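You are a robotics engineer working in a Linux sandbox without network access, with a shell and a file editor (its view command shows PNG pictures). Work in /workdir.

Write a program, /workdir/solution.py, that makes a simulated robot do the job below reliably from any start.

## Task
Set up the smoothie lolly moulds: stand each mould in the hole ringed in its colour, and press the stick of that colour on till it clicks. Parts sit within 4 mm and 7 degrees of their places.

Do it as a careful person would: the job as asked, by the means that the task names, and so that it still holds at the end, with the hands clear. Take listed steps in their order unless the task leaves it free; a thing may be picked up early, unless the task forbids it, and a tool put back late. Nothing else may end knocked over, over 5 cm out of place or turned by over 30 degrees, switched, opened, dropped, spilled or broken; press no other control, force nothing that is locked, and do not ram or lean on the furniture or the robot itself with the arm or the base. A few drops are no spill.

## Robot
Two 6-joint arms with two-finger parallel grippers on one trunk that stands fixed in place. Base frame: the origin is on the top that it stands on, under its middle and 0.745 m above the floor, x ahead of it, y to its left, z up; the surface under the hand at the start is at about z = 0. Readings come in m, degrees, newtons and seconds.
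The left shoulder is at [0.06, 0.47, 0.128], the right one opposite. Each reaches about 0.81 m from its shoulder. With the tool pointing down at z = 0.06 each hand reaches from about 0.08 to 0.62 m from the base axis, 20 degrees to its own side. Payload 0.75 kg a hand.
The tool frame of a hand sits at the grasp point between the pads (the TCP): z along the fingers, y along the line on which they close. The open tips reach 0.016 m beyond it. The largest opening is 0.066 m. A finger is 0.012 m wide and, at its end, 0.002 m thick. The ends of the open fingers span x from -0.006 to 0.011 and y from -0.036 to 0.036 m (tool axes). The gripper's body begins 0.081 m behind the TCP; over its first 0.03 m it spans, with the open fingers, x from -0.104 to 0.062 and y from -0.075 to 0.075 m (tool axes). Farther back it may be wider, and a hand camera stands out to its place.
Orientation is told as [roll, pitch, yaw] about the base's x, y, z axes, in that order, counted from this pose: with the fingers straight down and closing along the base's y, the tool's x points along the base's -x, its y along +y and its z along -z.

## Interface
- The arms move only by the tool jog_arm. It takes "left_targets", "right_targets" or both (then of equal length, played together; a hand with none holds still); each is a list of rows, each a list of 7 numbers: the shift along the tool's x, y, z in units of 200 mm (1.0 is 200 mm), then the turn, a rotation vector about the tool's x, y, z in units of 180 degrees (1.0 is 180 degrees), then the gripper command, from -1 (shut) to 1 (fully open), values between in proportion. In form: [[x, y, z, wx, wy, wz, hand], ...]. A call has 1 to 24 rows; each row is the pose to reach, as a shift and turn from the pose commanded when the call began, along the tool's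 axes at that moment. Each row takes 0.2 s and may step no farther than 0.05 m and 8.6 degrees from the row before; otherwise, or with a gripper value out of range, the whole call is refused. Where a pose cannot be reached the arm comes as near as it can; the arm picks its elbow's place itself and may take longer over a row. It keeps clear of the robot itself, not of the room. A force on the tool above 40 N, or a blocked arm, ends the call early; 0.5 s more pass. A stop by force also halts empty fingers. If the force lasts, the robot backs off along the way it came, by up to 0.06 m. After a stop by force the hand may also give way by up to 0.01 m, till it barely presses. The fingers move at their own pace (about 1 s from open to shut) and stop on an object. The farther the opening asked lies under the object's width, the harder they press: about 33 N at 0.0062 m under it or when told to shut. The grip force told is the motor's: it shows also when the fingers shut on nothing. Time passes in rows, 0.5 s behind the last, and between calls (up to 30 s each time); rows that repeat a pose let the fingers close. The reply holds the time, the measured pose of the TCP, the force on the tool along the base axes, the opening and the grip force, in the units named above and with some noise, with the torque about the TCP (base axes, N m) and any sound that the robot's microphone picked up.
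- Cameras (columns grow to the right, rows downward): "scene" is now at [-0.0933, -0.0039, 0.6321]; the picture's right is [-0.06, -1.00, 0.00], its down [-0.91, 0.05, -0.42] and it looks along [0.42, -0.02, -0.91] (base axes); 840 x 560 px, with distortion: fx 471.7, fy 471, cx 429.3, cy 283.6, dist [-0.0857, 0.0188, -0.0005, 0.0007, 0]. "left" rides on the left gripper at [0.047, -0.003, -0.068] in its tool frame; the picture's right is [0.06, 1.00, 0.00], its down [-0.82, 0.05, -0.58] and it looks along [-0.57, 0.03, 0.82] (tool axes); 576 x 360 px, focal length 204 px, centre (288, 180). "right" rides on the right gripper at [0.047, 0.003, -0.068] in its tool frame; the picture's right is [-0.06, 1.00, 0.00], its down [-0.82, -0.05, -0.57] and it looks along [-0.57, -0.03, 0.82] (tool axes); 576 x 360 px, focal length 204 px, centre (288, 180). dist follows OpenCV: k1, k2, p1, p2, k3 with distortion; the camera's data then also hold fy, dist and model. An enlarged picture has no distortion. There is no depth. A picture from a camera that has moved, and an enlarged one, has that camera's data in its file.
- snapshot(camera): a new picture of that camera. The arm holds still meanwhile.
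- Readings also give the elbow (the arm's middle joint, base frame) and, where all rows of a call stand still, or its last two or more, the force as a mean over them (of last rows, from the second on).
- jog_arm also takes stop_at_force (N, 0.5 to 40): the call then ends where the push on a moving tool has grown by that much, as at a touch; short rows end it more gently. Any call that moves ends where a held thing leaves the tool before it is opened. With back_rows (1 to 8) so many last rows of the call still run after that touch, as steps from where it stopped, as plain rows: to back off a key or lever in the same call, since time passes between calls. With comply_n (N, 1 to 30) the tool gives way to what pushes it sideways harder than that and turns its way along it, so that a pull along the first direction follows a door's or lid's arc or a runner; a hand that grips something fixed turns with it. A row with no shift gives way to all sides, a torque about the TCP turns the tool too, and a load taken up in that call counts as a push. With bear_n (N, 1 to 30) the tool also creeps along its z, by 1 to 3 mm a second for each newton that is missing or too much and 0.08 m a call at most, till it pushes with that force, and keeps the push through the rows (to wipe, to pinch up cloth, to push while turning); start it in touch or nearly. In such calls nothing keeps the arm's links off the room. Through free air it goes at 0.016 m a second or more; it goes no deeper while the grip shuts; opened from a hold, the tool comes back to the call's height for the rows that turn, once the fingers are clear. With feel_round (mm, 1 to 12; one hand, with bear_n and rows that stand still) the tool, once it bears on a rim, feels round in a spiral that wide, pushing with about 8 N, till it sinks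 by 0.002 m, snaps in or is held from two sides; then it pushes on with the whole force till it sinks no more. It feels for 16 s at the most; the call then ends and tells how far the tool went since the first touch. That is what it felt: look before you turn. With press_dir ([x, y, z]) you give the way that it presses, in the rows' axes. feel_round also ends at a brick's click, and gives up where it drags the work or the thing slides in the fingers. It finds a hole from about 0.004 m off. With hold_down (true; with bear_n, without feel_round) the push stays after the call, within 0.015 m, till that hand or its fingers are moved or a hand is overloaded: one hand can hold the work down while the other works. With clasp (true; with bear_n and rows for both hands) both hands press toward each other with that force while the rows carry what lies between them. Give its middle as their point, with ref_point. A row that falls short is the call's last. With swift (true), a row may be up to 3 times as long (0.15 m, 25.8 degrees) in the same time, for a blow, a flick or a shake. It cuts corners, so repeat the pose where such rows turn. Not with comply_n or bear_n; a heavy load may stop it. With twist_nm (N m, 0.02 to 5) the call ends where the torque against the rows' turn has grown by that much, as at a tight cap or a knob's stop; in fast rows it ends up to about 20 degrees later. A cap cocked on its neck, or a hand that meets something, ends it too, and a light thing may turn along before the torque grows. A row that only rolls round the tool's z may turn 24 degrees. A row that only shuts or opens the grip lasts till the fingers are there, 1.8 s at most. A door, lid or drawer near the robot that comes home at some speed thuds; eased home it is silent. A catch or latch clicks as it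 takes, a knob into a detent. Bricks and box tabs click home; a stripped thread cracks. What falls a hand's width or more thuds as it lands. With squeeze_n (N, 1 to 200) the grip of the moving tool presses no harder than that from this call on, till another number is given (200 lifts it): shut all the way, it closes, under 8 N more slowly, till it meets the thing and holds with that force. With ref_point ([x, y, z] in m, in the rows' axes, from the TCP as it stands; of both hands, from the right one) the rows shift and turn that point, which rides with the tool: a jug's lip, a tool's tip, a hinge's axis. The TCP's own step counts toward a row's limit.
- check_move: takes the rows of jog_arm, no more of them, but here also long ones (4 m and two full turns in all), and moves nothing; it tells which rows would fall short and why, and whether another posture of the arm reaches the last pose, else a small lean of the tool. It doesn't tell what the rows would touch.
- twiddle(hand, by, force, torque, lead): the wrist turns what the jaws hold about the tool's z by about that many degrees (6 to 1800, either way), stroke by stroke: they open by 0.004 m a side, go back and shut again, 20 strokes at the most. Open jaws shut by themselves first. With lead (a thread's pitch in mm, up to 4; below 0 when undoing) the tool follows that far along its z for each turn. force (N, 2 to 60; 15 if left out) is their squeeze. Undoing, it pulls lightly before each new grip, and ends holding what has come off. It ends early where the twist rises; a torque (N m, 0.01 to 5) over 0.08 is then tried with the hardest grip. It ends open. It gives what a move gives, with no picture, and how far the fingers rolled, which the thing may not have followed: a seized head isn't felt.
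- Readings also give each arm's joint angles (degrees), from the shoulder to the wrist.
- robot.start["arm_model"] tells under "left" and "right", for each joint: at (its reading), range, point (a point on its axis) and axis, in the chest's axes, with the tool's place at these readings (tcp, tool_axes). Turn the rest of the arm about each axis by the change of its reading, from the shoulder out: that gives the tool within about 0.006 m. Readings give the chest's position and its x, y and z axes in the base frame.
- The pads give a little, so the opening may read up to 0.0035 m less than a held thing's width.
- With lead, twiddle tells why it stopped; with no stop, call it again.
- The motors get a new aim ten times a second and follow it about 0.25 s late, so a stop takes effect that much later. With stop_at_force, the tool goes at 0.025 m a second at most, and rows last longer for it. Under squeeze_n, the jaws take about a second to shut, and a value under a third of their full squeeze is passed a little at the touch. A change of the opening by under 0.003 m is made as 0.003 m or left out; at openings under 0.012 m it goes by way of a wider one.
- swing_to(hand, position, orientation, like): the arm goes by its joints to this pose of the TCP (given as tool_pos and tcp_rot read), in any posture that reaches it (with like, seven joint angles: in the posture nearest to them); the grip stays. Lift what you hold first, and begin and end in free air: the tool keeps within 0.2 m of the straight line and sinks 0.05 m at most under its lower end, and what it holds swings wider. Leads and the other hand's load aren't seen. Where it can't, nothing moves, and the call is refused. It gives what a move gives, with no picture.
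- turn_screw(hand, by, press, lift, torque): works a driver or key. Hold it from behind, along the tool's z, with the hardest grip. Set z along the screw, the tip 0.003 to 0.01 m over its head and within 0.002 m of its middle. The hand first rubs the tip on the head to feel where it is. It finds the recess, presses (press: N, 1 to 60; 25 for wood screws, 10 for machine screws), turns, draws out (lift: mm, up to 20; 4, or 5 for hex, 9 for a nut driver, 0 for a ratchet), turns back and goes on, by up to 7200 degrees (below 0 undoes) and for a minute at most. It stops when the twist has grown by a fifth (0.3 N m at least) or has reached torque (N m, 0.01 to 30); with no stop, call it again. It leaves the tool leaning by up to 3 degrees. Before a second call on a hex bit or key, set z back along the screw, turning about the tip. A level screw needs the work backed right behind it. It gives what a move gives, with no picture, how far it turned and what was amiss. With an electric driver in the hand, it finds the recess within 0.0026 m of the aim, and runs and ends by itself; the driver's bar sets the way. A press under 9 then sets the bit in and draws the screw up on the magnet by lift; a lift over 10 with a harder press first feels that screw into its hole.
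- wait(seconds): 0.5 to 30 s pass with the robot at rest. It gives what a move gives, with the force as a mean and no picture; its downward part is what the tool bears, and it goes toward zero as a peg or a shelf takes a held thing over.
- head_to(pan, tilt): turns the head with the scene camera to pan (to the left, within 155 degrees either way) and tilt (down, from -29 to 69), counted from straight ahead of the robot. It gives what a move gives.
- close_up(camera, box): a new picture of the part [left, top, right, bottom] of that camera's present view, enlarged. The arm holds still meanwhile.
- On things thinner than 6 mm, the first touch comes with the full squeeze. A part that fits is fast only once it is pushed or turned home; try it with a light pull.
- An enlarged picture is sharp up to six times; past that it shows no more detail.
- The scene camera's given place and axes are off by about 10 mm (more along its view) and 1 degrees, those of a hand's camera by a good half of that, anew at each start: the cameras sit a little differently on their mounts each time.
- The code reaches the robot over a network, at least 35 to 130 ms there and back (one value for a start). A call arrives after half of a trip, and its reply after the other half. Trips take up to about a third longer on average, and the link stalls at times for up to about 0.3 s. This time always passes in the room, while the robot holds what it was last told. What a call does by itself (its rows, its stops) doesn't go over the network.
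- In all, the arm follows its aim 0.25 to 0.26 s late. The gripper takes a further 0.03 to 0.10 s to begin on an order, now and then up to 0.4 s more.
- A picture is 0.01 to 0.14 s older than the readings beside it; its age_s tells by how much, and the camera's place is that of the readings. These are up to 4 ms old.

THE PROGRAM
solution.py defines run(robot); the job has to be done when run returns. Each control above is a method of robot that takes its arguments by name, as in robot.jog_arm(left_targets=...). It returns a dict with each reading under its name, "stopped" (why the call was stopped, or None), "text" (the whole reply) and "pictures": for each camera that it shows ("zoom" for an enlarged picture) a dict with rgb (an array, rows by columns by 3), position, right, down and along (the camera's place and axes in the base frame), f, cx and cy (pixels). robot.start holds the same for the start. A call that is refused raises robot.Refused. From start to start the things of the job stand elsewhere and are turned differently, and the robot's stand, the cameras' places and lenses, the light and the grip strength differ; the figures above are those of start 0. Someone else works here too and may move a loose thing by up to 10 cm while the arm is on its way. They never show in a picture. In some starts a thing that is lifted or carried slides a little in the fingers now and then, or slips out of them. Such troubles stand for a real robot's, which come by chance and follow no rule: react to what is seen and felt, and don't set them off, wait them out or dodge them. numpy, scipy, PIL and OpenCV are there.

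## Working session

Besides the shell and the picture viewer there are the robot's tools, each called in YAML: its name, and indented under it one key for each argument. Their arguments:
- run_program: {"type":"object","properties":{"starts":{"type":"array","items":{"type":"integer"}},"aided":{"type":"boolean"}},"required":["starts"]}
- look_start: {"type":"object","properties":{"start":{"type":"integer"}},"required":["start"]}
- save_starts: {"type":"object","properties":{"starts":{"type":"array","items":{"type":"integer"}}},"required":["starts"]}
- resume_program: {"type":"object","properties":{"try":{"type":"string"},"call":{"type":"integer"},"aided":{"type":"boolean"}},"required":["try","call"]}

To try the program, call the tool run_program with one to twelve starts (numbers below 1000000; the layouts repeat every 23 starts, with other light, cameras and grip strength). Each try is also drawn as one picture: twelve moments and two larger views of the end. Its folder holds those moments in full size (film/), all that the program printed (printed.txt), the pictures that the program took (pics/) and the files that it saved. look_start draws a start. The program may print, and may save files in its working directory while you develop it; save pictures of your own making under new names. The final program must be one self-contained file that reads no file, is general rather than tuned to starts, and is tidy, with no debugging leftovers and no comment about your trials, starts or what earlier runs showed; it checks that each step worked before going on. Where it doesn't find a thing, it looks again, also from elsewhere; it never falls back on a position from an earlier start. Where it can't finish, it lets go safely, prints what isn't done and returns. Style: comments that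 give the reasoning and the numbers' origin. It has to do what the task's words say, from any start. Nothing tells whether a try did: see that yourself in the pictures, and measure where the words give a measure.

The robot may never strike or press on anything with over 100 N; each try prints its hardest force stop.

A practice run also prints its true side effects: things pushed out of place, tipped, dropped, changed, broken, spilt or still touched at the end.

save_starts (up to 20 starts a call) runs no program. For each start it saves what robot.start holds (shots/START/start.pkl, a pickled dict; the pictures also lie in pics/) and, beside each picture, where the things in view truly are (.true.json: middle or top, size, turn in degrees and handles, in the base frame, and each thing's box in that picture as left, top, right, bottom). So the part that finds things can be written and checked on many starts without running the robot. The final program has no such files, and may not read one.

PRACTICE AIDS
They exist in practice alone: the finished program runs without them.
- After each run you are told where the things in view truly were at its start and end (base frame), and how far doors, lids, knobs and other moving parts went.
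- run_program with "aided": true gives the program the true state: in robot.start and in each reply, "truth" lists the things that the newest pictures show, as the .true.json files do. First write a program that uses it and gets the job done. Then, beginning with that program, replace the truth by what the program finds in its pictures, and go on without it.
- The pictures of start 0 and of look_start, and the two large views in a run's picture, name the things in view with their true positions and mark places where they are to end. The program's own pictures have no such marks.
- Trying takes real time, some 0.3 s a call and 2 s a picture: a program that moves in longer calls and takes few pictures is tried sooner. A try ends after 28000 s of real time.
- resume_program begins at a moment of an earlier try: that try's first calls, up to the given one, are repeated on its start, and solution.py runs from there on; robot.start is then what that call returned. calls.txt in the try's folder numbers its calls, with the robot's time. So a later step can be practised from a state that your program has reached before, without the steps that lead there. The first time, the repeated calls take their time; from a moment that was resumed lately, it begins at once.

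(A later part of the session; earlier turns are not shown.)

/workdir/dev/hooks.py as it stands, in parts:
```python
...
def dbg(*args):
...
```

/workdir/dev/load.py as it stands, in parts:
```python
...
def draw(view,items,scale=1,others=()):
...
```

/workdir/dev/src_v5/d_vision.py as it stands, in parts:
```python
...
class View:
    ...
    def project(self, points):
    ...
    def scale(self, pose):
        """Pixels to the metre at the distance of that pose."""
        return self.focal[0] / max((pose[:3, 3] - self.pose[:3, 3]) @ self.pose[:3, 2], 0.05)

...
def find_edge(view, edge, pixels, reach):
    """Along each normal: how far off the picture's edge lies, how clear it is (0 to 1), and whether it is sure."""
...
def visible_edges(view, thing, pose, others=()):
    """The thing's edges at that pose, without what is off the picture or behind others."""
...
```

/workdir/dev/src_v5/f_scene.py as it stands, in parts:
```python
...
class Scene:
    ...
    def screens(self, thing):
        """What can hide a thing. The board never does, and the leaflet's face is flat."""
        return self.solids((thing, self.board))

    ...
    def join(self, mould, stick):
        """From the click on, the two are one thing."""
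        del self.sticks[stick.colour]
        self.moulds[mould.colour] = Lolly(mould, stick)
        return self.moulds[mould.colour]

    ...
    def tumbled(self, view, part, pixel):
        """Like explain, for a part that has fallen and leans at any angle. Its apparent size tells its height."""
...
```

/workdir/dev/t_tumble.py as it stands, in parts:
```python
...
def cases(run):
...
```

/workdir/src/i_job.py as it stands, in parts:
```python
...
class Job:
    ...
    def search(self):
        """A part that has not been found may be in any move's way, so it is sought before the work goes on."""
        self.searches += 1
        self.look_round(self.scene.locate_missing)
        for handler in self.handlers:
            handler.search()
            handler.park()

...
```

View /tmp/a.png

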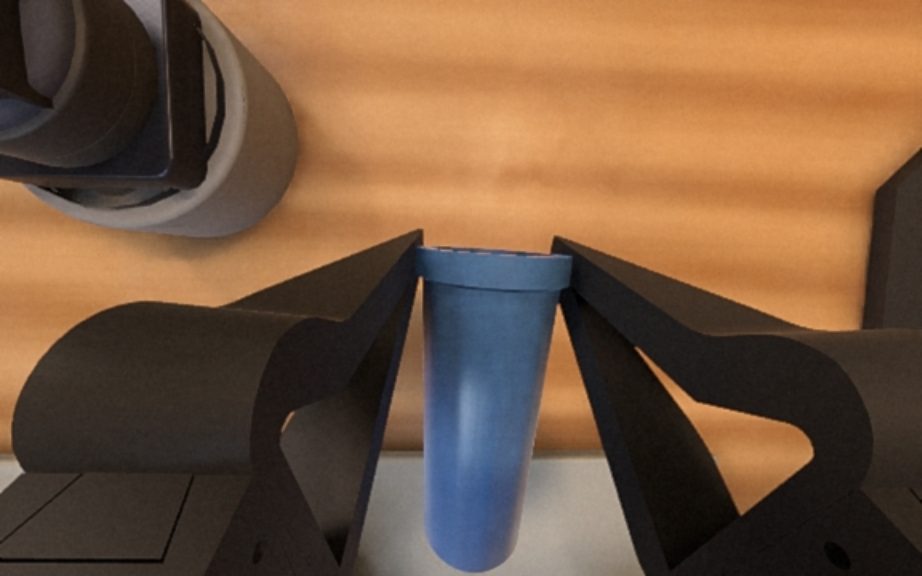

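```bash
cd /workdir; cat dev/t_tumble.py; cat dev/x_drop.py; cat dev/drops.sh; bash dev/drops.sh 26 | cut -c1-170 | head -80
```

```text
from load import *
import load,re
# tumbled() on recorded close-ups that show the dropped stick
def cases(run):
    txt=open(rundir(run)+'/dbg.txt').read()
    L=None
    for m in re.finditer(r'\[(\d+) p\d+\] DROPPED (\w+)-(stick)',txt):
        n0=int(m[1]); L=L or read_log(run)
        ns=sorted(int(re.findall(r'state(\d+)',f)[0]) for f in glob.glob(rundir(run)+'/state*.pkl'))
        j=state(run,max(n for n in ns if n<=n0)); sc=j.scene; part=sc.sticks[m[2]]; part.pose=None; sc.job=j; [setattr(p,'doubted',False) for p in sc.parts()+[part]]; part.pieces=Stick('red').pieces
        T={}
        for n,(name,k,r) in enumerate(L):
            for t in r.get('truth') or []: T[t['name']]=t
            if n>n0+1 and name=='close_up' and k['camera']=='scene':
                t=T[f'{m[2]} lolly stick']; st=T['lolly stand']; sp=sc.stand.pose
                c=yawed(heading_of(sp))@(np.array(t['centre'])-np.r_[st['centre'][:2],.062])+sp[:3,3]
                v=View(unpack(r)['pictures']['zoom']); v.pose=v.told@sc.correction
                if (np.abs(v.project(c)-[420,280])<[300,140]).all():
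                    yield run,n,sc,part,v,c,t; break
if __name__=='__main__':
  ims=[]
  for run in sys.argv[1:]:
    for run,n,sc,part,v,c,t in cases(run):
        t0=time.time(); r=sc.tumbled(v,part,v.project(c)+[10,10]); t1=time.time(); e=sc.explain(v,part,v.project(c))
        def d(r): return r and f'm{r[0][0]:.4f} q{r[0][1].quality:.2f} n{r[0][1].count} tilt{tilt_of(r[0][1].pose):.0f} err{np.round((apply(r[0][1].pose,[0,0,-.008])-c)*1000)}'
        print(run,n,part,'true',t['tilt'],'| free',d(r),f'{t1-t0:.1f}s | rest',d(e))
        im=draw(v,[(part,r[0][1].pose)] if r else [],1,sc.screens(part))[:560,:840]; ims.append(cv2.resize(im,(630,420)))
  ims+=[ims[0]*0]*(-len(ims)%3)
  cv2.imwrite('/tmp/show.png',np.vstack([np.hstack(ims[i:i+3]) for i in range(0,len(ims),3)]))

import random
_follow = Arm.follow; _put = Handler.put; _take = Handler.take
_D = dict(rng=None, n=collections.Counter(), armed=None)
def _take2(self, part, grasp):
    if _D["rng"] is None:
        _D["rng"] = r = random.Random(str(self.arm.link.robot.start["left_joint angles"]))
        _D["when"] = dict(mould=[], stick=[r.randint(1, 3), r.randint(5, 6)])
    _D["n"][part.kind] += 1
    _D["armed"] = None
    if _D["n"][part.kind] in _D["when"].get(part.kind, []): _D["armed"] = [_D["rng"].choice([1, 1, 1, 1]), _D["rng"].uniform(0.15, 1.0)]
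    _take(self, part, grasp)
Handler.take = _take2
def _follow2(self, path, tolerance=0.035):
    if self.held and _D["armed"]:
        if _D["armed"][0] == 0:
            k = max(1, int(len(path) * _D["armed"][1])); _D["armed"] = None
            _follow(self, path[:k]); self.grip(self.held_width + 0.014); r = self.link.call("wait", seconds=1); self.grip(SHUT)
            dbg("DROPPED", self.held, self.pose, STATE["truth"].get(f"{self.held.colour} lolly {self.held.kind}"))
            raise Setback("simulated slip")
        _D["armed"][0] -= 1
    _follow(self, path, tolerance)
Arm.follow = _follow2
# per dropped part: what was seen and done
for d in /workdir/runs/0$1_start*; do echo "== ${d##*start}"; python3 - $d <<'P'
import sys,re
cols=[];last=None;k=0
for l in open(sys.argv[1]+'/dbg.txt'):
    m=re.search(r'DROPPED (\w+-\w+).*centre.: (\[[^]]*\]).*tilt.: (\d+)',l)
    if m: cols.append(m[1]); print('DROP',l.split()[0],m[1],m[2],m[3]); continue
    if 'simulated' in l or not cols: continue
    if re.search('EVENT|SETBACK|MOVED',l) or (any(c.split('-')[0] in l for c in cols) and re.search(r'locate|carry|(confirm|spot|hold).* q0\.[0-6]',l)):
        s=re.sub(r' +',' ',re.sub(r'TRUE-err','E',re.sub(r' p\d+','',l.strip())))[:125]; key=re.sub(r'[-\d.\s]','',s)
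        if key!=last: print('  ',s)
        last=key
P
done
== 1012
DROP [297 purple-stick [0.279, -0.073, 0.115] 0
   [312] locate purple-stick q0.86 n166 tilt0.2 E[-0.3 0.4 0.4] t0 0.01914 1
   [312] carry purple-stick right 0.4156 [283.8 -62.2 146.9] h-253/l12.0 [266.3 -41.2 104.4] h0/l180.0
   [314] spot purple-stick q0.69 n59 d[ 0.4 -0.1 0.2] tilt0.2 E[0.1 0.3 0.6] t0
   [372] EVENT jog_arm None thud
DROP [374 orange-stick [0.309, -0.343, 0.026] 108
   [390] locate orange-stick q0.81 n235 tilt122.6 E[-0.5 -0.3 1.1] t108 0.02618 7
== 1013
DROP [275 blue-stick [0.224, -0.033, 0.078] 79
   [296] locate blue-stick q0.73 n181 tilt79.5 E[-4.9 1.3 7.9] t79 0.01349 2
   [296] carry blue-stick right 1.064 [219.5 -65.5 100.4] h-259/l35.0 [254.2 68. 104.2] h0/l180.0
   [298] spot blue-stick q0.68 n71 d[ 5.1 -5.4 -4.1] tilt80.2 E[ 0.1 -4.1 4. ] t79
DROP [414 orange-stick [0.307, -0.148, 0.13] 0
   [417] hold orange-stick q0.13 n13 d[-0.3 -0.2 -0.1] tilt1.8 E[-0.1 0.1 25.5] t0 [10.9 0.4 19.3] h90/l-23.9
   [417] SETBACK the orange stick does not sit right in the fingers
   [419] MOVED orange lolly stick jog_arm [0.307, -0.147, 0.193] 0 -81 -> [0.308, -0.146, 0.13] 0 -76
   [435] locate orange-stick q0.84 n202 tilt2.4 E[ 3. -1.6 -6.5] t0 0.01605 6
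   [435] carry orange-stick right 3.138 [ 305.7 -146.9 156. ] h-256/l36.0 [186.3 67.9 104.6] h0/l180.0
   [437] spot orange-stick q0.69 n73 d[-4.3 3.7 3.5] tilt2.4 E[-1.3 2.2 -2.9] t0
   [450] hold orange-stick q0.64 n77 d[ 0.1 -0.1 -0.1] tilt1.0 E[-0.8 -0. 0.7] t2 [15. -0.1 17.7] h90/l35.6
== 1015
DROP [294 purple-stick [0.261, -0.107, 0.054] 42
   [313] locate purple-stick q0.69 n71 tilt69.0 E[-7.2 60.2 27.7] t42 0.002648 2
   [316] carry purple-stick right 6.171 [226.4 -47.1 101.8] h-10/l0.0 [ 320.1 -159.5 83.5] h-30/l-180.0
   [319] spot purple-stick q0.28 n13 d[ 2.1 -2.2 -0. ] tilt69.0 E[-5. 58.5 27.7] t42
   [319] SETBACK the purple stick is not where it was expected
   [331] confirm purple-stick q0.68 n73 d[ 0.1 0. -0.2] tilt69.1 E[-7. 60.3 27.5] t42
   [337] carry purple-stick right 7.804 [226.3 -47. 101.8] h-9/l0.0 [ 320.1 -159.5 83.5] h-30/l-180.0
   [340] spot purple-stick q0.29 n13 d[ 2.1 -2.4 0. ] tilt69.1 E[-5. 58.4 27.7] t42
   [340] SETBACK the purple stick is not where it was expected
   [352] confirm purple-stick q0.68 n73 d[ 0.1 -0. -0.2] tilt69.2 E[-7.1 60.3 27.5] t42
   [358] carry purple-stick right 3.759 [223.6 -46.5 102.1] h-189/l15.0 [ 170.3 -240. 83.6] h-60/l180.0
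   [361] spot purple-stick q0.09 n4 d[-3.5 0.7 0.1] tilt69.2 E[-10.9 60.3 27.8] t42
   [361] SETBACK the purple stick is not where it was expected
   [373] confirm purple-stick q0.67 n72 d[ 0.1 -0. -0.2] tilt69.4 E[-7.1 60.3 27.5] t42
   [379] carry purple-stick right 5.359 [223.5 -46.5 102. ] h-190/l15.0 [ 170.3 -240. 83.6] h-60/l180.0
   [382] spot purple-stick q0.00 n0 d[0. 0. 0.] tilt69.4 E[-7.2 60.3 27.7] t42
   dbg("SETBACK", setback)
== 1018
DROP [245 blue-stick [0.261, 0.013, 0.103] 2
   [252] confirm blue-mould q0.40 n88 d[ 0.2 1. -0.1] tilt0.3 E[-0.2 -0.2 -0.2] t0
   [266] locate blue-stick q0.75 n137 tilt1.8 E[ 0.5 0.3 -0.6] t2 0.01348 1
   [267] carry blue-stick left 0.2398 [269.3 14. 133.4] h-90/l0.0 [267.6 23. 103.9] h-0/l180.0
   [272] spot blue-stick q0.56 n49 d[ 0.6 -0.1 0.5] tilt1.7 E[0.2 0.6 0.3] t2
DROP [355 orange-stick [0.312, -0.109, 0.061] 147
   [374] locate orange-stick q0.61 n107 tilt33.1 E[ -0.2 10. -19. ] t147 0.005975 8
   [407] confirm orange-stick q0.62 n109 d[-0.1 0.1 0. ] tilt33.1 E[ 0.6 10.1 -19. ] t147
== 1021
DROP [271 purple-stick [0.371, -0.206, 0.076] 0
   [285] locate purple-stick q0.93 n165 tilt0.0 E[ 0.2 -0.2 -0.6] t0 0.03192 2
   [285] carry purple-stick right 0.5952 [ 374.5 -213.6 106.9] h-256/l12.0 [ 314.3 -107.1 104.2] h-0/l180.0
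   [300] hold purple-stick q0.68 n56 d[-0. 0. 0.1] tilt0.2 E[-0.6 0.6 0.5] t0 [ 7.4 0.1 19.8] h-270/l-12.1
DROP [323 red-stick [0.088, -0.025, 0.026] 108
   [339] locate red-stick q0.86 n233 tilt108.6 E[ 0.5 -0. -2.6] t108 0.03405 2
== 1023
DROP [236 green-stick [0.273, -0.22, 0.087] 96
   [256] locate green-stick q0.90 n209 tilt97.0 E[-1.4 0.3 2.5] t96 0.0189 3
== 1026
DROP [293 purple-stick [0.328, -0.145, 0.038] 108
   [308] locate purple-stick q0.83 n124 tilt108.5 E[-7.5 1.8 11. ] t108 0.01249 1
DROP [357 orange-stick [0.191, -0.029, 0.098] 0
   [367] confirm orange-mould q0.30 n69 d[ 1.7 -0.1 0.1] tilt30.7 E[21.9 6.6 6.1] t0
   [378] locate orange-stick q0.77 n121 tilt0.4 E[-0.3 -0. 1.1] t0 0.0118 3
   [387] locate orange-mould q0.57 n54 tilt85.1 E[-262.5 594.2 -43. ] t0 0.001175 10
   [421] confirm orange-mould q0.46 n65 d[ 1. 0. -0.] tilt85.3 E[-261.5 594.1 -42.9] t0
   [433] locate orange-mould q0.63 n62 tilt85.2 E[-271.1 594.2 -43. ] t0 0.001706 10
== 1029
DROP [224 green-stick [0.316, 0.078, 0.103] 3
   [241] locate green-stick q0.86 n149 tilt2.4 E[ 2.9 1. -3.4] t3 0.02485 2
   [242] carry green-stick left 0.06556 [326.4 91.8 130.5] h-84/l0.0 [317.3 151.5 103.9] h-0/l180.0
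   [261] hold green-stick q0.69 n54 d[-0. -0. 0.2] tilt0.2 E[-0.5 -0. 0.4] t1 [ 1.7 0.1 20.4] h-90/l-2.2
DROP [367 orange-stick [0.334, -0.102, 0.13] 0
   [383] locate orange-stick q0.83 n215 tilt2.1 E[ 3.3 -1. -5.4] t0 0.01721 6
   [383] carry orange-stick right 2.933 [344.8 -87.1 157.1] h-257/l36.0 [250.1 84.5 103.6] h-0/l180.0
   [395] hold orange-stick q0.65 n94 d[ 0.2 -0.1 -0.2] tilt1.4 E[-0.1 -0.5 -0.2] t1 [15.9 0.1 18.7] h-270/l-35.2
```

```bash
cd /workdir/dev; sed -n 40,80p load.py; cat > t_pics.py <<'E'
from t_tumble import *
ims=[]
for run in sys.argv[1:]:
    for run,n,sc,part,v,c,t in cases(run):
        if t['tilt']<10: continue
        r=sc.tumbled(v,part,v.project(c)); print(run,n,part,t['centre'],t['tilt'],t.get('yaw'),[k for k in t])
        im=draw(v,[(part,r[0][1].pose)] if r else [],1,sc.screens(part))[:560,:840]; im=cv2.resize(im,(570,380)); cv2.putText(im,run,(5,20),0,.7,(0,0,0),2); ims.append(im)
ims+=[ims[0]*0]*(-len(ims)%3)
cv2.imwrite('/tmp/show.png',np.vstack([np.hstack(ims[i:i+3]) for i in range(0,len(ims),3)]))
E
python3 t_pics.py 26_1012 26_1015 26_1018 26_1021 26_1023 26_1026
```

```text
                        if 'left_tool_pos' in s.L[s.i][2]: STATE['job'].link.reading=unpack(s.L[s.i][2])
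                    if s.i+1>=len(s.L) or s.L[s.i+1][0]!=name: print('DIVERGED',s.i,name); raise Done()
                else:
                    STATE['n']=s.i
                    return dict(text='ok') if name=='check_move' else dict(STATE['job'].link.reading,pictures={},stopped=None)
            s.i+=1; STATE['n']=s.i; n,kk,r=s.L[s.i]
            if 'refused' in r: raise s.Refused(r['refused'])
            return unpack(r)
        return call
def replay(run,upto=1e9,quiet=True):
    STATE.update(n=0,pic=0,quiet=quiet)
    try: _run(_Spy(Replay(run,upto)))
    except Done: pass
    return STATE['job']
def state(run,n):
    """The job as saved at call n, with a robot that permits everything."""
    class R:
        class Refused(Exception): pass
        def check_move(s,**k): return dict(text='ok')
    class U(pickle.Unpickler):
        def persistent_load(s,i): return R() if i=='robot' else None if i=='big' else globals()[i[4:]]
        def find_class(s,m,n): return globals()[n] if n in globals() and not m.startswith(('numpy','collections')) else super().find_class(m,n)
    j=STATE['job']=U(open(rundir(run)+f'/state{n}.pkl','rb')).load(); return j
26_1012 386 orange stick [0.309, -0.343, 0.026] 108 121.0 ['name', 'centre', 'size', 'yaw', 'tilt', 'foot_top_z']
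26_1015 299 purple stick [0.261, -0.107, 0.054] 42 -91.0 ['name', 'centre', 'size', 'yaw', 'tilt', 'foot_top_z']
26_1018 360 orange stick [0.312, -0.109, 0.061] 147 -80.0 ['name', 'centre', 'size', 'yaw', 'tilt', 'foot_top_z']
26_1021 336 red stick [0.088, -0.025, 0.026] 108 64.0 ['name', 'centre', 'size', 'yaw', 'tilt', 'foot_top_z']
26_1023 240 green stick [0.273, -0.22, 0.087] 96 32.0 ['name', 'centre', 'size', 'yaw', 'tilt', 'foot_top_z']
26_1026 298 purple stick [0.328, -0.145, 0.038] 108 26.0 ['name', 'centre', 'size', 'yaw', 'tilt', 'foot_top_z']
```

View /tmp/show.png

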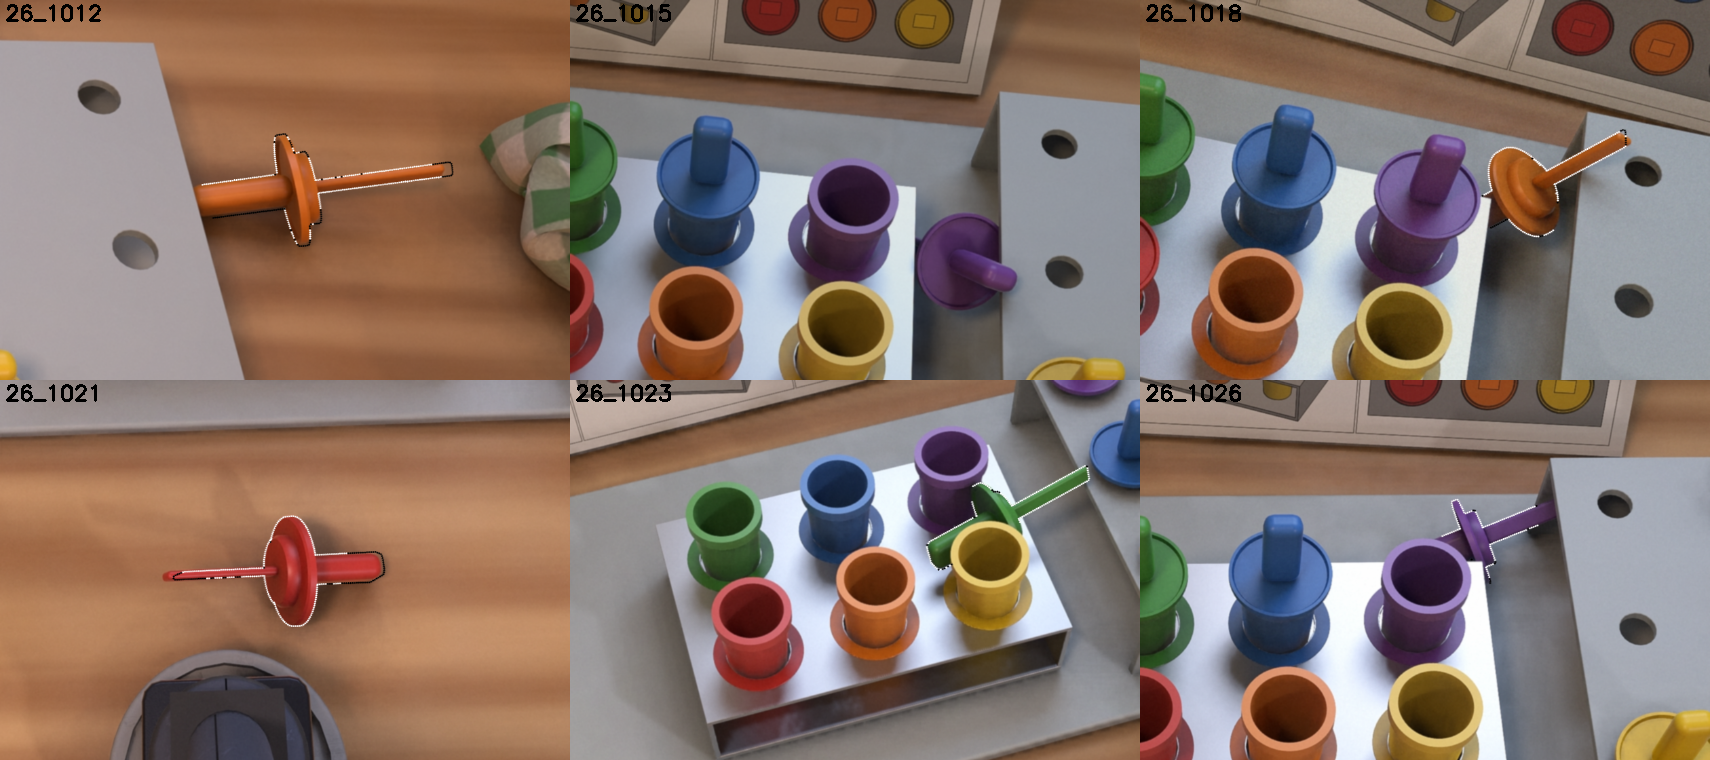

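```bash
cd /workdir; python3 - <<'E'
import glob,re,numpy as np
for d in sorted(glob.glob('runs/0*_start*')):
    try: L=open(d+'/dbg.txt').read().split('\n')
    except: continue
    if int(d[5:8])<14: continue
    out=[];drop=any('DROPPED' in l for l in L); n=0
    for l in L:
        n+= ' carry ' in l
        m=re.search(r'\[(\d+) p\d+\] hold (\S+) q(\S+) n\d+ d\[([^\]]*)\]',l)
        if m:
            v=np.array(m[4].split(),float)
            if np.linalg.norm(v)>4.0 and float(m[3])>0.5: out.append(f'{m[1]}:{m[2]}:{np.round(v).astype(int).tolist()}')
        if 'left the tool' in l and 'EVENT' in l: out.append('LEFT@'+l.split()[0])
    if out: print(d[5:],'(drops)' if drop else '',n,' '.join(out)[:230])
E
ls runs | cut -c1-3 | uniq -c | tr '\n' ' '
```

```text
014_start12  14 61:purple-mould:[0, 0, -4]
015_start48  14 296:orange-stick:[0, 0, -5]
015_start62  14 206:orange-mould:[1, -3, -19]
017_start73  14 219:orange-mould:[5, 1, 7]
017_start76  13 254:green-stick:[0, 0, -4]
017_start82  13 383:red-stick:[0, 0, -5]
017_start85  15 208:orange-mould:[2, -9, -35]
017_start91  14 139:green-mould:[5, 3, 11]
018_start103 (drops) 16 183:orange-mould:[0, -6, -9]
018_start106 (drops) 13 279:green-stick:[0, 0, -7]
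018_start108  15 214:orange-mould:[1, 0, -11] 218:orange-mould:[-2, 7, 20]
018_start110  14 148:purple-mould:[-2, 0, -4]
018_start114 (drops) 15 129:green-mould:[2, -6, 0]
018_start92 (drops) 14 141:yellow-mould:[0, 0, -10]
018_start97 (drops) 16 480:orange-stick:[3, -5, 2]
025_start1068  13 89:blue-mould:[1, 0, -4] 361:orange-stick:[0, 0, -4]
025_start1097  15 240:orange-mould:[-2, 2, 16]
026_start1018 (drops) 13 219:green-stick:[0, 0, -7]
027_start2002  12 316:red-stick:[0, 0, -5]
027_start2007  12 143:yellow-mould:[3, 2, 3]
027_start2008  13 186:orange-mould:[3, 3, 0]
027_start2011  13 LEFT@[96
      1 003       1 004       1 005       1 006       1 007       1 008       1 009       1 010       1 011       1 012       1 013       1 014       4 015       1 016      12 017      12 018       4 025       8 026      12 027 
```

```bash
cd /workdir; grep -E "orange-mould" -A1 runs/025_start1097/dbg.txt | cut -c1-170 | tail -32; echo; grep -E "orange-mould" -A1 runs/027_start2008/dbg.txt | cut -c1-170 | tail -22; echo; grep -E "yellow-mould" -A1 runs/027_start2007/dbg.txt | cut -c1-170 | sed -n 3,24p
```

```text
[23 p21] locate red-mould q0.89 n295 tilt0.2 TRUE-err[-0.6  0.   0.5] t0 0.04682 2
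--
[225 p82] carry orange-mould left 4.621 [177.3 368.9  24.1] h-93/l-30.0 [344.3 375.5  21.6] h-90/l95.0
[228 p83] spot orange-mould q0.98 n110 d[-0.2  1.2  0.1] tilt85.6 TRUE-err[-1.1  0.3  0.6] t85
[230 p84] spot orange-mould q1.00 n145 d[-0.1  0.3  0. ] tilt85.5 TRUE-err[-1.1  0.6  0.6] t85
[233 p84] at grasp [-0.7  0.6  0.6]
--
[236 p85] hold orange-mould q0.93 n136 d[-0.2 -0.2 -2.4] tilt86.0 TRUE-err[-0.6  0.  -0.3] t89 [50.7  0.1 33.8] h-180/l-116.4
[240 p86] hold orange-mould q0.93 n128 d[-2.3  2.3 16.1] tilt67.8 TRUE-err[-1.4 -0.3  0.3] t67 [57.1  2.4 18.8] h-177/l-99.3
[243 p86] over goal [ 0.1 -0.4  1.3]
--
[248 p87] spot orange-mould q0.94 n120 d[ 0.3 -0.3  0.5] tilt85.5 TRUE-err[-0.6  0.7  0.7] t85
[248 p87] carry orange-mould left 1.886 [344.7 379.5  27. ] h90/l45.0 [192.5  17.5 104. ] h0/l180.0
[251 p88] spot orange-mould q0.98 n141 d[-0.1 -0.6  0.5] tilt85.5 TRUE-err[-0.8  0.2  1.2] t85
[253 p89] spot orange-mould q0.89 n172 d[-0.1  0.  -0.2] tilt85.6 TRUE-err[-0.8  0.2  1.2] t85
[256 p89] at grasp [-0.8  0.6  0.4]
--
[259 p90] hold orange-mould q0.94 n188 d[-0.2  2.4 -0.6] tilt85.4 TRUE-err[-0.7  2.6  0.9] t85 [4.6 0.2 1.7] h-183/l-40.3
[262 p91] hold orange-mould q0.95 n191 d[-0.  -0.1 -0.1] tilt0.3 TRUE-err[ 0.1  0.4 -1.9] t0 [4.6 0.1 1.7] h-183/l-40.3
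[262 p91] goal stand q1.00 n56 d[-0.1 -0.2  0.1] tilt0.0
--
[265 p92] hold orange-mould q0.95 n146 d[ 0. -0.  0.] tilt0.4 TRUE-err[ 0.2  0.4 -1.4] t1 [4.6 0.1 1.7] h-183/l-40.7
[265 p92] goal stand q1.00 n70 d[0.  0.1 0.3] tilt0.1
--
[271 p93] spot orange-mould q1.00 n113 d[ 0.9 -0.1  0.1] tilt0.1 TRUE-err[-0.2  0.   0.1] t0
[271 p93] carry red-mould left 0.236 [355.8  81.1  93. ] h-60/l12.0 [192.1  85.5 104. ] h0/l180.0
--
[428 p132] goal orange-mould q1.00 n50 d[0.1 0.  0. ] tilt0.1 TRUE-err[-0.1  0.1  0.1] t0
[430 p132] over goal [-0.  -0.3 -0.2]
--
[432 p133] goal orange-mould q0.97 n86 d[-0.   0.   0.2] tilt0.1 TRUE-err[-0.2  0.   0.3] t0
[435 p133] entered [0.9 0.9 4.9]

--
[191 p63] spot orange-mould q0.95 n110 d[-2.2  1.1 -0. ] tilt84.7
[191 p63] carry orange-mould left 0.5949 [270.9 288.4  34.7] h46/l-45.0 [183.   16.5 104. ] h1/l180.0
[194 p64] spot orange-mould q0.93 n97 d[-0.1 -0.7 -0.9] tilt84.5
[196 p65] spot orange-mould q0.92 n119 d[-0.3 -0.3  0.2] tilt84.6
[200 p65] at grasp [1.  0.4 0.9]
--
[203 p66] hold orange-mould q0.96 n122 d[0.8 0.4 0.3] tilt85.9 [-1.5 -0.2 -2.2] h1/l-40.7
[206 p67] hold orange-mould q0.89 n115 d[-0.2 -0.8 -0.3] tilt0.6 [-1.9 -0.5 -1.5] h1/l-40.9
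[206 p67] goal stand q1.00 n49 d[0.6 0.9 0.3] tilt0.1
--
[210 p68] hold orange-mould q0.96 n86 d[ 0.4 -0.7 -0.3] tilt0.4 [-2.2 -0.2 -0.8] h1/l-40.4
[210 p68] goal stand q0.99 n109 d[0.6 0.7 0.6] tilt0.1
--
[218 p69] spot orange-mould q0.95 n142 d[ 1.3 -0.1  0.5] tilt0.1
[218 p69] carry red-mould left 0.2322 [336.6 179.8  93. ] h-45/l12.0 [181.9  84.5 104. ] h1/l180.0
--
[360 p103] goal orange-mould q1.00 n62 d[ 0.2 -0.6 -0.2] tilt0.1
[362 p103] over goal [ 0.7 -0.6 -0.8]
--
[364 p104] goal orange-mould q0.96 n96 d[ 0.1 -0.8 -0.3] tilt0.1
[367 p104] entered [0.  0.1 5. ]

--
[131 p52] carry yellow-mould left 0.9597 [253.9 202.7  93.2] h-60/l24.0 [200.  -43.3 104. ] h0/l180.0
[133 p53] spot yellow-mould q0.96 n152 d[0.1 0.6 1.1] tilt0.4
[135 p54] spot yellow-mould q0.96 n195 d[-0.1  0.3  0.4] tilt0.6
[137 p54] at grasp [ 0.8 -0.7 -0.8]
--
[140 p55] hold yellow-mould q0.87 n172 d[ 0.2 -0.5 -0.2] tilt1.6 [-0.7 -0.1 -4.8] h-55/l-24.3
[143 p56] hold yellow-mould q0.76 n152 d[3.  1.7 3.3] tilt2.3 [ 1.  -0.  -9.2] h-56/l-22.0
[143 p56] goal stand q1.00 n56 d[ 0.2  0.2 -0.5] tilt0.1
--
[150 p57] hold yellow-mould q0.90 n141 d[0.1 0.1 0.1] tilt0.2 [ 1.1 -0.  -9.3] h-56/l-22.0
[150 p57] goal stand q1.00 n100 d[ 0.5  0.7 -0.1] tilt0.1
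--
[159 p58] spot yellow-mould q0.93 n139 d[ 0.4 -0.4  0.2] tilt0.2
[173 p58] carry orange-mould left 2.239 [ 85.9 286.8  81.7] h-180/l24.0 [199.7  24.7 104. ] h0/l180.0
--
[396 p104] goal yellow-mould q0.94 n97 d[-0.6  0.1  0.2] tilt0.2
[397 p104] over goal [-0.5 -0.5 -0.8]
--
[399 p105] goal yellow-mould q0.95 n69 d[-0.7 -0.   0.3] tilt0.1
[404 p105] entered [0.5 1.  6.7]
```

```bash
cd /workdir; python3 - <<'E'
import glob,re,collections
# the lowest qualities per kind of look in batch 027
rows=collections.defaultdict(list)
for d in sorted(glob.glob('runs/027_start*')):
    for l in open(d+'/dbg.txt'):
        m=re.search(r'\[(\d+) p\d+\] (spot|hold|goal|confirm|locate|stand|sight|guess) (\S+).*? q(\S+) n(\d+)',l)
        if m: rows[m[2]].append((float(m[4]),int(m[5]),d[-4:],m[1],m[3]))
for k,v in rows.items():
    print(k,len(v),'lowest q:',[x for x in sorted(v) if x[1]>0][:7]); print('    lowest n:',sorted([x for x in v],key=lambda x:x[1])[:7] if k!='goal' else sum(x[1]<20 for x in v))
E
grep -h END runs/027*/dbg.txt | tr '\n' ' '; grep -h pressed runs/027*/dbg.txt | awk '{print $4, $NF}' | sort | uniq -c
```

```text
guess 12 lowest q: [(1.0, 601, '2005', '4', '[219.'), (1.0, 606, '2011', '4', '[252.'), (1.0, 621, '2004', '4', '[228.'), (1.0, 624, '2010', '4', '[276.'), (1.0, 627, '2007', '4', '[231.'), (1.0, 634, '2003', '4', '[222.'), (1.0, 635, '2002', '4', '[219.')]
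    lowest n: [(1.0, 601, '2005', '4', '[219.'), (1.0, 606, '2011', '4', '[252.'), (1.0, 621, '2004', '4', '[228.'), (1.0, 624, '2010', '4', '[276.'), (1.0, 627, '2007', '4', '[231.'), (1.0, 634, '2003', '4', '[222.'), (1.0, 635, '2002', '4', '[219.')]
locate 145 lowest q: [(0.79, 263, '2002', '19', 'purple-mould'), (0.8, 192, '2005', '17', 'orange-mould'), (0.81, 187, '2009', '18', 'green-mould'), (0.81, 188, '2011', '114', 'blue-mould'), (0.81, 198, '2008', '17', 'orange-mould'), (0.83, 281, '2004', '13', 'purple-mould'), (0.84, 278, '2001', '13', 'purple-mould')]
    lowest n: [(0.86, 143, '2008', '8', 'blue-stick'), (0.87, 145, '2004', '10', 'yellow-stick'), (0.86, 147, '2008', '7', 'purple-stick'), (0.88, 149, '2004', '8', 'blue-stick'), (0.89, 151, '2008', '10', 'yellow-stick'), (0.87, 152, '2001', '8', 'blue-stick'), (0.9, 153, '2003', '10', 'yellow-stick')]
sight 168 lowest q: [(0.81, 59, '2008', '31', 'left'), (0.82, 135, '2009', '34', 'left'), (0.83, 122, '2007', '33', 'left'), (0.85, 140, '2004', '33', 'left'), (0.86, 84, '2002', '44', 'right'), (0.87, 97, '2000', '26', 'left'), (0.87, 117, '2001', '29', 'left')]
    lowest n: [(1.0, 37, '2008', '49', 'right'), (1.0, 49, '2010', '31', 'left'), (1.0, 57, '2011', '54', 'right'), (1.0, 58, '2000', '52', 'right'), (1.0, 58, '2009', '42', 'right'), (1.0, 59, '2007', '49', 'right'), (0.81, 59, '2008', '31', 'left')]
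spot 450 lowest q: [(0.6, 47, '2006', '290', 'purple-stick'), (0.63, 57, '2011', '234', 'green-stick'), (0.65, 52, '2010', '263', 'purple-stick'), (0.65, 60, '2008', '243', 'green-stick'), (0.66, 54, '2002', '275', 'purple-stick'), (0.67, 74, '2003', '398', 'yellow-stick'), (0.68, 49, '2005', '299', 'purple-stick')]
    lowest n: [(0.93, 27, '2006', '316', 'red-stick'), (0.75, 45, '2003', '337', 'red-stick'), (0.92, 46, '2006', '354', 'orange-stick'), (0.6, 47, '2006', '290', 'purple-stick'), (0.68, 49, '2005', '299', 'purple-stick'), (0.69, 50, '2000', '276', 'purple-stick'), (0.68, 50, '2008', '298', 'purple-stick')]
hold 443 lowest q: [(0.55, 56, '2003', '386', 'orange-stick'), (0.56, 54, '2006', '280', 'blue-stick'), (0.57, 54, '2001', '355', 'yellow-stick'), (0.58, 53, '2003', '409', 'yellow-stick'), (0.59, 66, '2003', '406', 'yellow-stick'), (0.6, 65, '2000', '333', 'orange-stick'), (0.61, 69, '2001', '329', 'orange-stick')]
    lowest n: [(0.69, 48, '2000', '287', 'purple-stick'), (0.71, 48, '2007', '310', 'purple-stick'), (0.68, 50, '2007', '283', 'blue-stick'), (0.73, 51, '2000', '265', 'blue-stick'), (0.65, 51, '2004', '260', 'blue-stick'), (0.71, 51, '2004', '285', 'purple-stick'), (0.74, 51, '2007', '304', 'purple-stick')]
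goal 288 lowest q: [(0.69, 11, '2000', '265', 'blue-mould'), (0.71, 62, '2004', '215', 'stand'), (0.72, 79, '2007', '220', 'stand'), (0.73, 11, '2007', '310', 'purple-mould'), (0.73, 16, '2003', '309', 'purple-mould'), (0.73, 71, '2008', '234', 'stand'), (0.75, 78, '2003', '228', 'stand')]
    lowest n: 19
confirm 92 lowest q: [(0.85, 146, '2010', '366', 'green-lolly'), (0.85, 148, '2010', '365', 'blue-lolly'), (0.86, 128, '2011', '394', 'red-lolly'), (0.86, 134, '2007', '414', 'blue-lolly'), (0.86, 139, '2009', '390', 'blue-lolly'), (0.87, 122, '2001', '374', 'red-lolly'), (0.88, 124, '2008', '404', 'red-lolly')]
    lowest n: [(0.89, 121, '2005', '411', 'red-lolly'), (0.87, 122, '2001', '374', 'red-lolly'), (0.88, 124, '2008', '404', 'red-lolly'), (0.91, 126, '2002', '397', 'red-lolly'), (0.89, 126, '2003', '429', 'red-lolly'), (0.9, 128, '2004', '407', 'red-lolly'), (0.93, 128, '2008', '402', 'yellow-lolly')]
[383 p119] END cpu 48.37 clock 588.8 [374 p114] END cpu 48.5 clock 527 [397 p120] END cpu 65.61 clock 547.6 [429 p124] END cpu 65.4 clock 591.1 [407 p119] END cpu 45.91 clock 548.4 [411 p119] END cpu 51.97 clock 599 [409 p126] END cpu 46.11 clock 524.1 [418 p114] END cpu 46.26 clock 561.5 [404 p119] END cpu 50.75 clock 562.5 [394 p117] END cpu 54.1 clock 568.7 [369 p114] END cpu 39.79 clock 507.5 [394 p131] END cpu 51.15 clock 555.1       4 10 {'snap'}
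      4 6 set()
     68 6 {'snap'}
```

```bash
cd /workdir/dev; cat cases.py | head -60
```

```text
from load import *
import load
def revive(d):
    o=object.__new__(getattr(load,d['cls'])); 
    if d['cls'] in('Mould','Stick'): o.__init__(d['colour'],d['pose'])
    elif d['cls']=='Lolly': o.__init__(Mould(d['colour']),Stick(d['colour'],d['pose']))
    else: o.__dict__.update(d)
    return o
def cases(run):
    L=read_log(run); f=open(rundir(run)+'/cases.pkl','rb')
    while True:
        try: c=pickle.load(f)
        except EOFError: return
        def view(c=c):
            v=View(list(unpack(L[c['n']][2])['pictures'].values())[0]); v.pose,v.blinds,v.gap=c['pose'],c['blinds'],c['gap']; return v
        c['view']=view; c['thing']=revive(c['thing']); c['others']=[revive(o) for o in c['others']]; yield c
def err(c,pose):
    t=c['truth']; p=apply(pose,[0,0,-.043 if c['thing'].kind=='mould' else -.008]); sp=c['stand']
    return (yawed(-heading_of(sp))@(p-sp[:3,3])+np.r_[c['st']['centre'][:2],.062]-t['centre'])*1000
if __name__=='__main__':
    # cases.py run scale crop(x0,y0,x1,y1) n1 n2 ...: overlays
    run,scale=sys.argv[1],float(sys.argv[2]); x0,y0,x1,y1=[int(float(a)*scale) for a in sys.argv[3].split(',')]; C=list(cases(run)); ims=[]
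    for n in map(int,sys.argv[4:]):
        cs=[c for c in C if c['n']==n]; v=cs[0]['view']()
        for c in cs: c['thing'].pose=c['found']
        im=draw(v,[(c['thing'],c['found']) for c in cs],scale,[c['thing'] for c in cs]+[o for o in cs[0]['others'] if not any(getattr(o,'colour',0)==getattr(c['thing'],'colour',1) and o.kind==c['thing'].kind for c in cs) and not isinstance(o,Stand)]); ims.append(im[y0:y1,x0:x1])
    w=max(1,int(1800//ims[0].shape[1]))
    if len(ims)>w:
        while len(ims)%w: ims.append(ims[0]*0)
    cv2.imwrite('/tmp/show.png',np.vstack([np.hstack(ims[i:i+w]) for i in range(0,len(ims),w)]))
```

```bash
cd /workdir/dev; cat > t_low.py <<'E'
from cases import *
ims=[]
for run,n in [('27_2003',386),('27_2006',280),('27_2001',355),('27_2000',333),('27_2006',290),('27_2011',234),('27_2006',316),('27_2003',398)]:
    c=[c for c in cases(run) if c['n']==n][0]; v=c['view'](); im=draw(v,[(c['thing'],c['found'])],3,c['others'])
    p=(v.project(c['found'][:3,3])*3).astype(int); x=int(np.clip(p[0]-220,0,im.shape[1]-440)); y=int(np.clip(p[1]-220,0,im.shape[0]-460))
    ims.append(im[y:y+460,x:x+440])
cv2.imwrite('/tmp/show.png',np.vstack([np.hstack(ims[i:i+4]) for i in range(0,len(ims),4)]))
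E
python3 t_low.py
```

```text
(no output)
```

View /tmp/show.png

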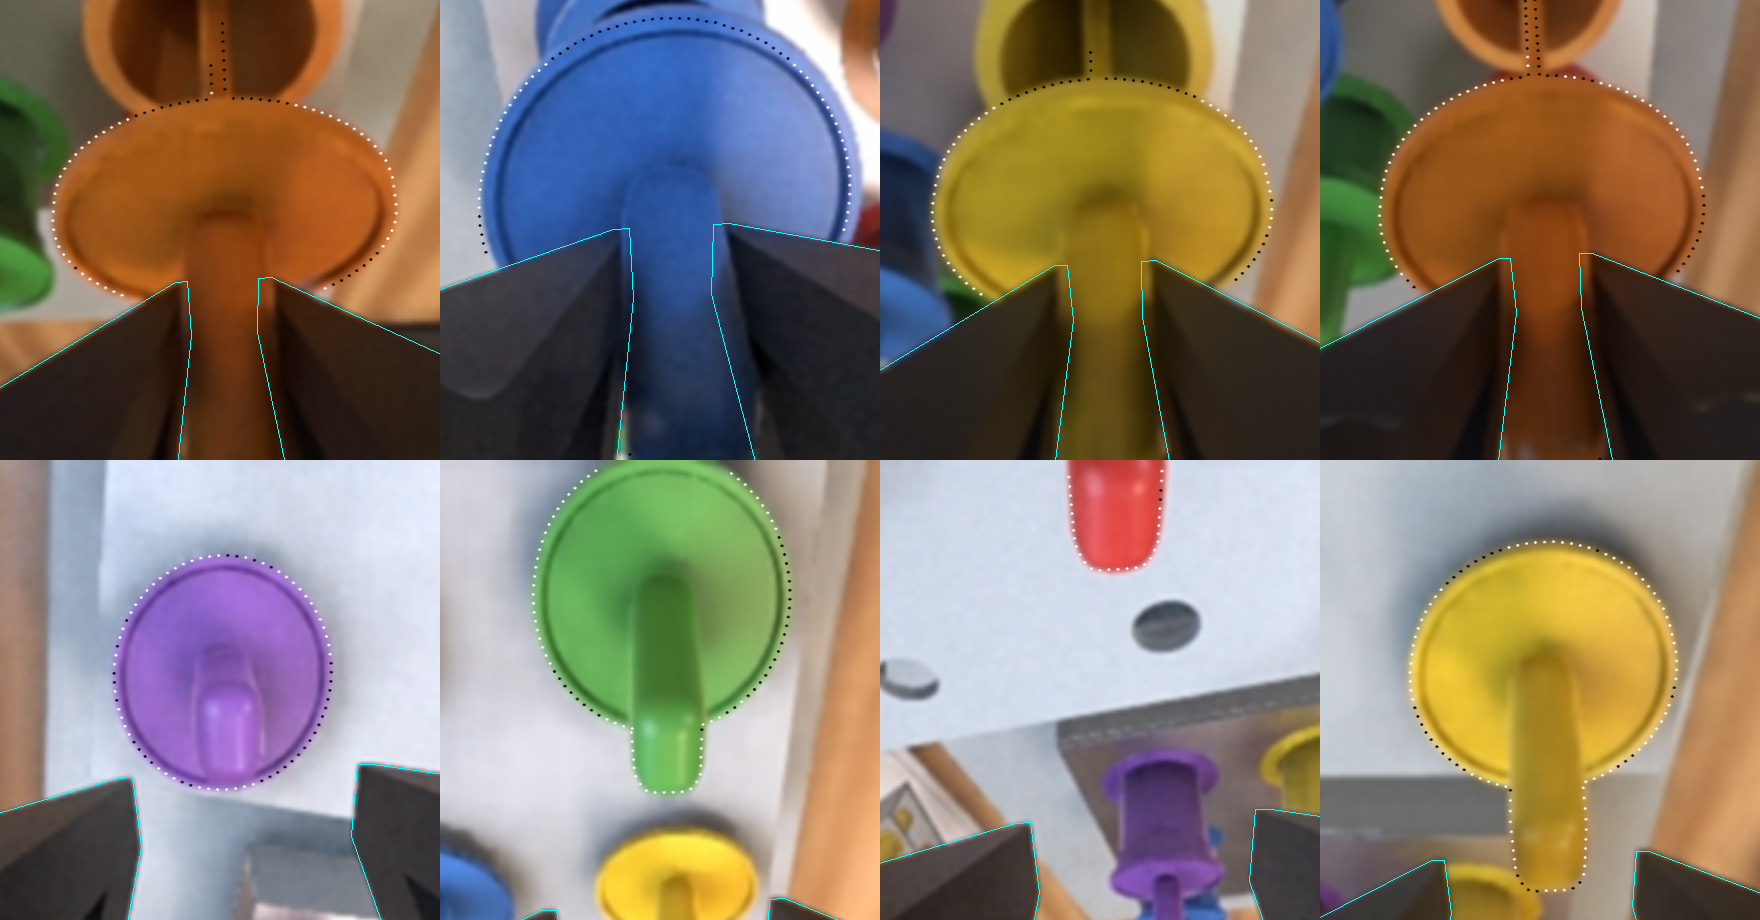

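```bash
cd /workdir/dev; cat > t_low2.py <<'E'
from cases import *
for run,n in [('27_2006',290),('27_2011',234),('27_2003',398)]:
    c=[c for c in cases(run) if c['n']==n][0]; v=c['view']()
    e=visible_edges(v,c['thing'],c['found'],c['others'])[0]; px=v.project(e.points); off,cl,sure=find_edge(v,e,px,2)
    print(run,n,'scale',v.scale(c['found'])); print(np.round(off,1)); print(np.round(cl,1)); print(sure*1)
E
python3 t_low2.py
```

```text
27_2006 290 scale 1445.2631287760628
[-2.  -1.9 -1.8 -1.8 -1.8 -1.7 -1.6 -1.5 -1.5 -1.3 -1.4 -1.5 -1.4 -1.5 -1.4  0.3  0.3  0.4  0.1  0.   0.3 -0.2 -1.3 -1.3 -0.2 -0.1 -0.2 -1.3 -1.4 -1.3 -1.3  0.   0.2 -0.1 -0.2 -1.8  0.3 -1.8 -1.9
 -0.2  0.4 -2.  -0.1 -0.2 -2.1 -0.2  0.2  0.1 -0.   0.3  0.  -0.  -0.   0.2  0.3 -0.1 -0.  -0.2 -5.2 -5.2 -0.3 -0.  -0.4 -0.2 -0.1  0.   0.  -0.  -0.  -0.  -0.  -0.2 -0.1  0.3  0.2 -0.1 -5.2 -5.2]
[0.8 0.8 0.7 0.8 0.8 0.8 0.9 0.9 0.8 0.9 0.9 0.8 0.8 0.8 0.8 1.  1.  1.  1.  1.  1.  1.  0.8 0.8 1.  1.  1.  0.8 0.8 0.8 0.8 1.  1.  1.  1.  0.7 0.9 0.8 0.7 0.9 0.8 0.7 0.9 0.9 0.8 0.9 0.9 0.8 0.9
 0.9 0.9 0.9 0.9 0.9 0.9 0.9 0.7 0.3 0.  0.  0.8 0.2 0.5 0.1 0.6 0.4 0.7 0.8 0.8 0.9 0.9 0.9 0.9 0.7 0.9 0.9 0.  0. ]
[1 1 1 1 1 1 1 1 1 1 1 1 1 1 1 1 1 1 1 1 1 1 1 1 1 1 1 1 1 1 1 1 1 1 1 1 1 1 1 1 1 1 1 1 1 1 1 1 1 1 1 1 1 1 1 1 1 1 0 0 1 0 1 0 1 1 1 1 1 1 1 1 1 1 1 1 0 0]
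27_2011 234 scale 1698.9571740613242
[-1.9 -5.2 -2.  -1.9 -1.9 -1.9 -1.8 -1.8 -1.7 -1.7 -1.5 -1.5 -1.5 -1.2 -1.4 -1.4 -0.5  0.1  0.7  0.6 -0.1 -0.2 -0.2 -1.5 -1.6 -1.8 -1.8 -1.9 -1.9 -1.8 -1.9 -0.2 -0.2 -0.1 -0.  -0.1 -0.   0.3  0.1
  0.   0.2  0.4  0.  -0.   0.  -0.2 -0.2 -0.2 -0.3 -0.3 -0.1 -0.1  0.2  0.2  0.1  0.1  0.2 -0.1 -0.6 -0.6 -0.6 -0.3 -0.1  0.   0.3 -5.2 -5.2 -5.2 -5.2 -2.1 -5.2 -5.2  1.2  1.   1.   1.   0.8 -0.
  0.   0.   0.2  0.5  0.6  0.1 -0.3 -0.1 -0.3  0.1  0.4  0.2  0.1 -0.1]
[0.8 0.  0.7 0.8 0.8 0.8 0.8 0.8 0.9 0.9 0.9 0.9 0.9 1.  0.9 0.9 1.  0.9 0.8 0.8 1.  1.  1.  0.9 0.9 0.8 0.8 0.8 0.8 0.8 0.9 1.  1.  1.  1.  0.9 0.9 0.9 0.9 0.9 0.8 0.7 0.8 0.8 0.8 0.7 0.8 0.9 0.8
 0.9 0.9 0.9 0.9 0.9 0.9 0.9 0.9 0.9 0.9 0.9 0.9 0.7 0.8 0.6 0.4 0.  0.  0.  0.  0.8 0.  0.  1.  1.  1.  1.  1.  1.  1.  1.  1.  0.9 0.9 1.  1.  1.  1.  1.  1.  1.  1.  1. ]
[1 0 1 1 1 1 1 1 1 1 1 1 1 1 1 1 1 1 1 1 1 1 1 1 1 1 1 1 1 1 1 1 1 1 1 1 1 1 1 1 1 1 1 1 1 1 1 1 1 1 1 1 1 1 1 1 1 1 1 1 1 1 1 1 1 0 0 0 0 1 0 0 1 1 1 1 1 1 1 1 1 1 1 1 1 1 1 1 1 1 1 1]
27_2003 398 scale 1759.1265686051338
[ 0.1  0.2 -5.3 -5.3 -0.1 -0.1 -0.2 -0.1 -0.2 -0.2 -0.7 -5.3 -5.3 -5.3  0.3 -0.  -0.1 -0.   0.   0.1  0.1  0.1  0.2  1.9 -2.2 -2.1 -5.2 -5.2 -5.2 -5.2 -5.2 -5.2 -2.2 -0.2 -0.1  0.   0.   0.3  0.3
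 -0.  -0.1 -0.2 -0.3 -0.4 -0.4 -0.7 -1.  -1.3 -1.8 -1.9 -1.9 -5.4 -5.4 -5.4 -5.4  0.  -0.2  0.4  0.1  0.1  0.   0.3  0.4 -0.1  0.3 -5.4  0.3 -0.1  0.3 -0.1 -1.  -1.1 -0.7 -1.  -0.5 -0.2 -0.   0.1
  0.1  0.1  0.2  0.2  0.3  0.4  0.4  0.4 -0.1 -0.7 -1.2 -1.5 -0.   0.2  0.2 -0.1 -5.4 -5.2 -5.3  0.1  0.1  0.3 -0.  -0.7  0.7  0.7  0.7  1.3 -0.1 -0.1 -0.2  0.2]
[0.8 0.2 0.  0.  0.5 0.7 0.8 0.8 0.8 0.9 0.9 0.  0.  0.  0.9 0.9 0.9 0.7 0.9 1.  1.  1.  1.  0.7 0.9 0.9 0.  0.  0.  0.  0.  0.  0.9 0.9 0.9 0.9 0.9 0.9 0.9 0.9 0.9 1.  0.9 0.9 0.9 0.9 0.9 0.9 0.9
 0.9 0.9 0.  0.  0.  0.  0.8 0.8 0.9 0.9 0.9 0.9 0.9 0.9 0.8 0.9 0.  0.9 0.9 0.9 0.9 0.8 0.9 0.9 0.9 0.9 0.9 0.9 0.9 0.9 0.9 0.9 0.9 0.9 0.9 0.9 0.9 0.9 0.9 0.9 0.9 0.9 0.9 0.9 0.1 0.  0.  0.  0.6
 0.8 0.8 0.8 0.9 0.9 0.9 0.9 0.8 0.8 0.9 0.9 0.9]
[1 1 0 0 1 1 1 1 1 1 1 0 0 0 1 1 1 1 1 1 1 1 1 1 1 1 0 0 0 0 0 0 1 1 1 1 1 1 1 1 1 1 1 1 1 1 1 1 1 1 1 0 0 0 0 1 1 1 1 1 1 1 1 1 1 0 1 1 1 1 1 1 1 1 1 1 1 1 1 1 1 1 1 1 1 1 1 1 1 1 1 1 1 0 0 0 0 1 1
 1 1 1 1 1 1 1 1 1 1 1]
```

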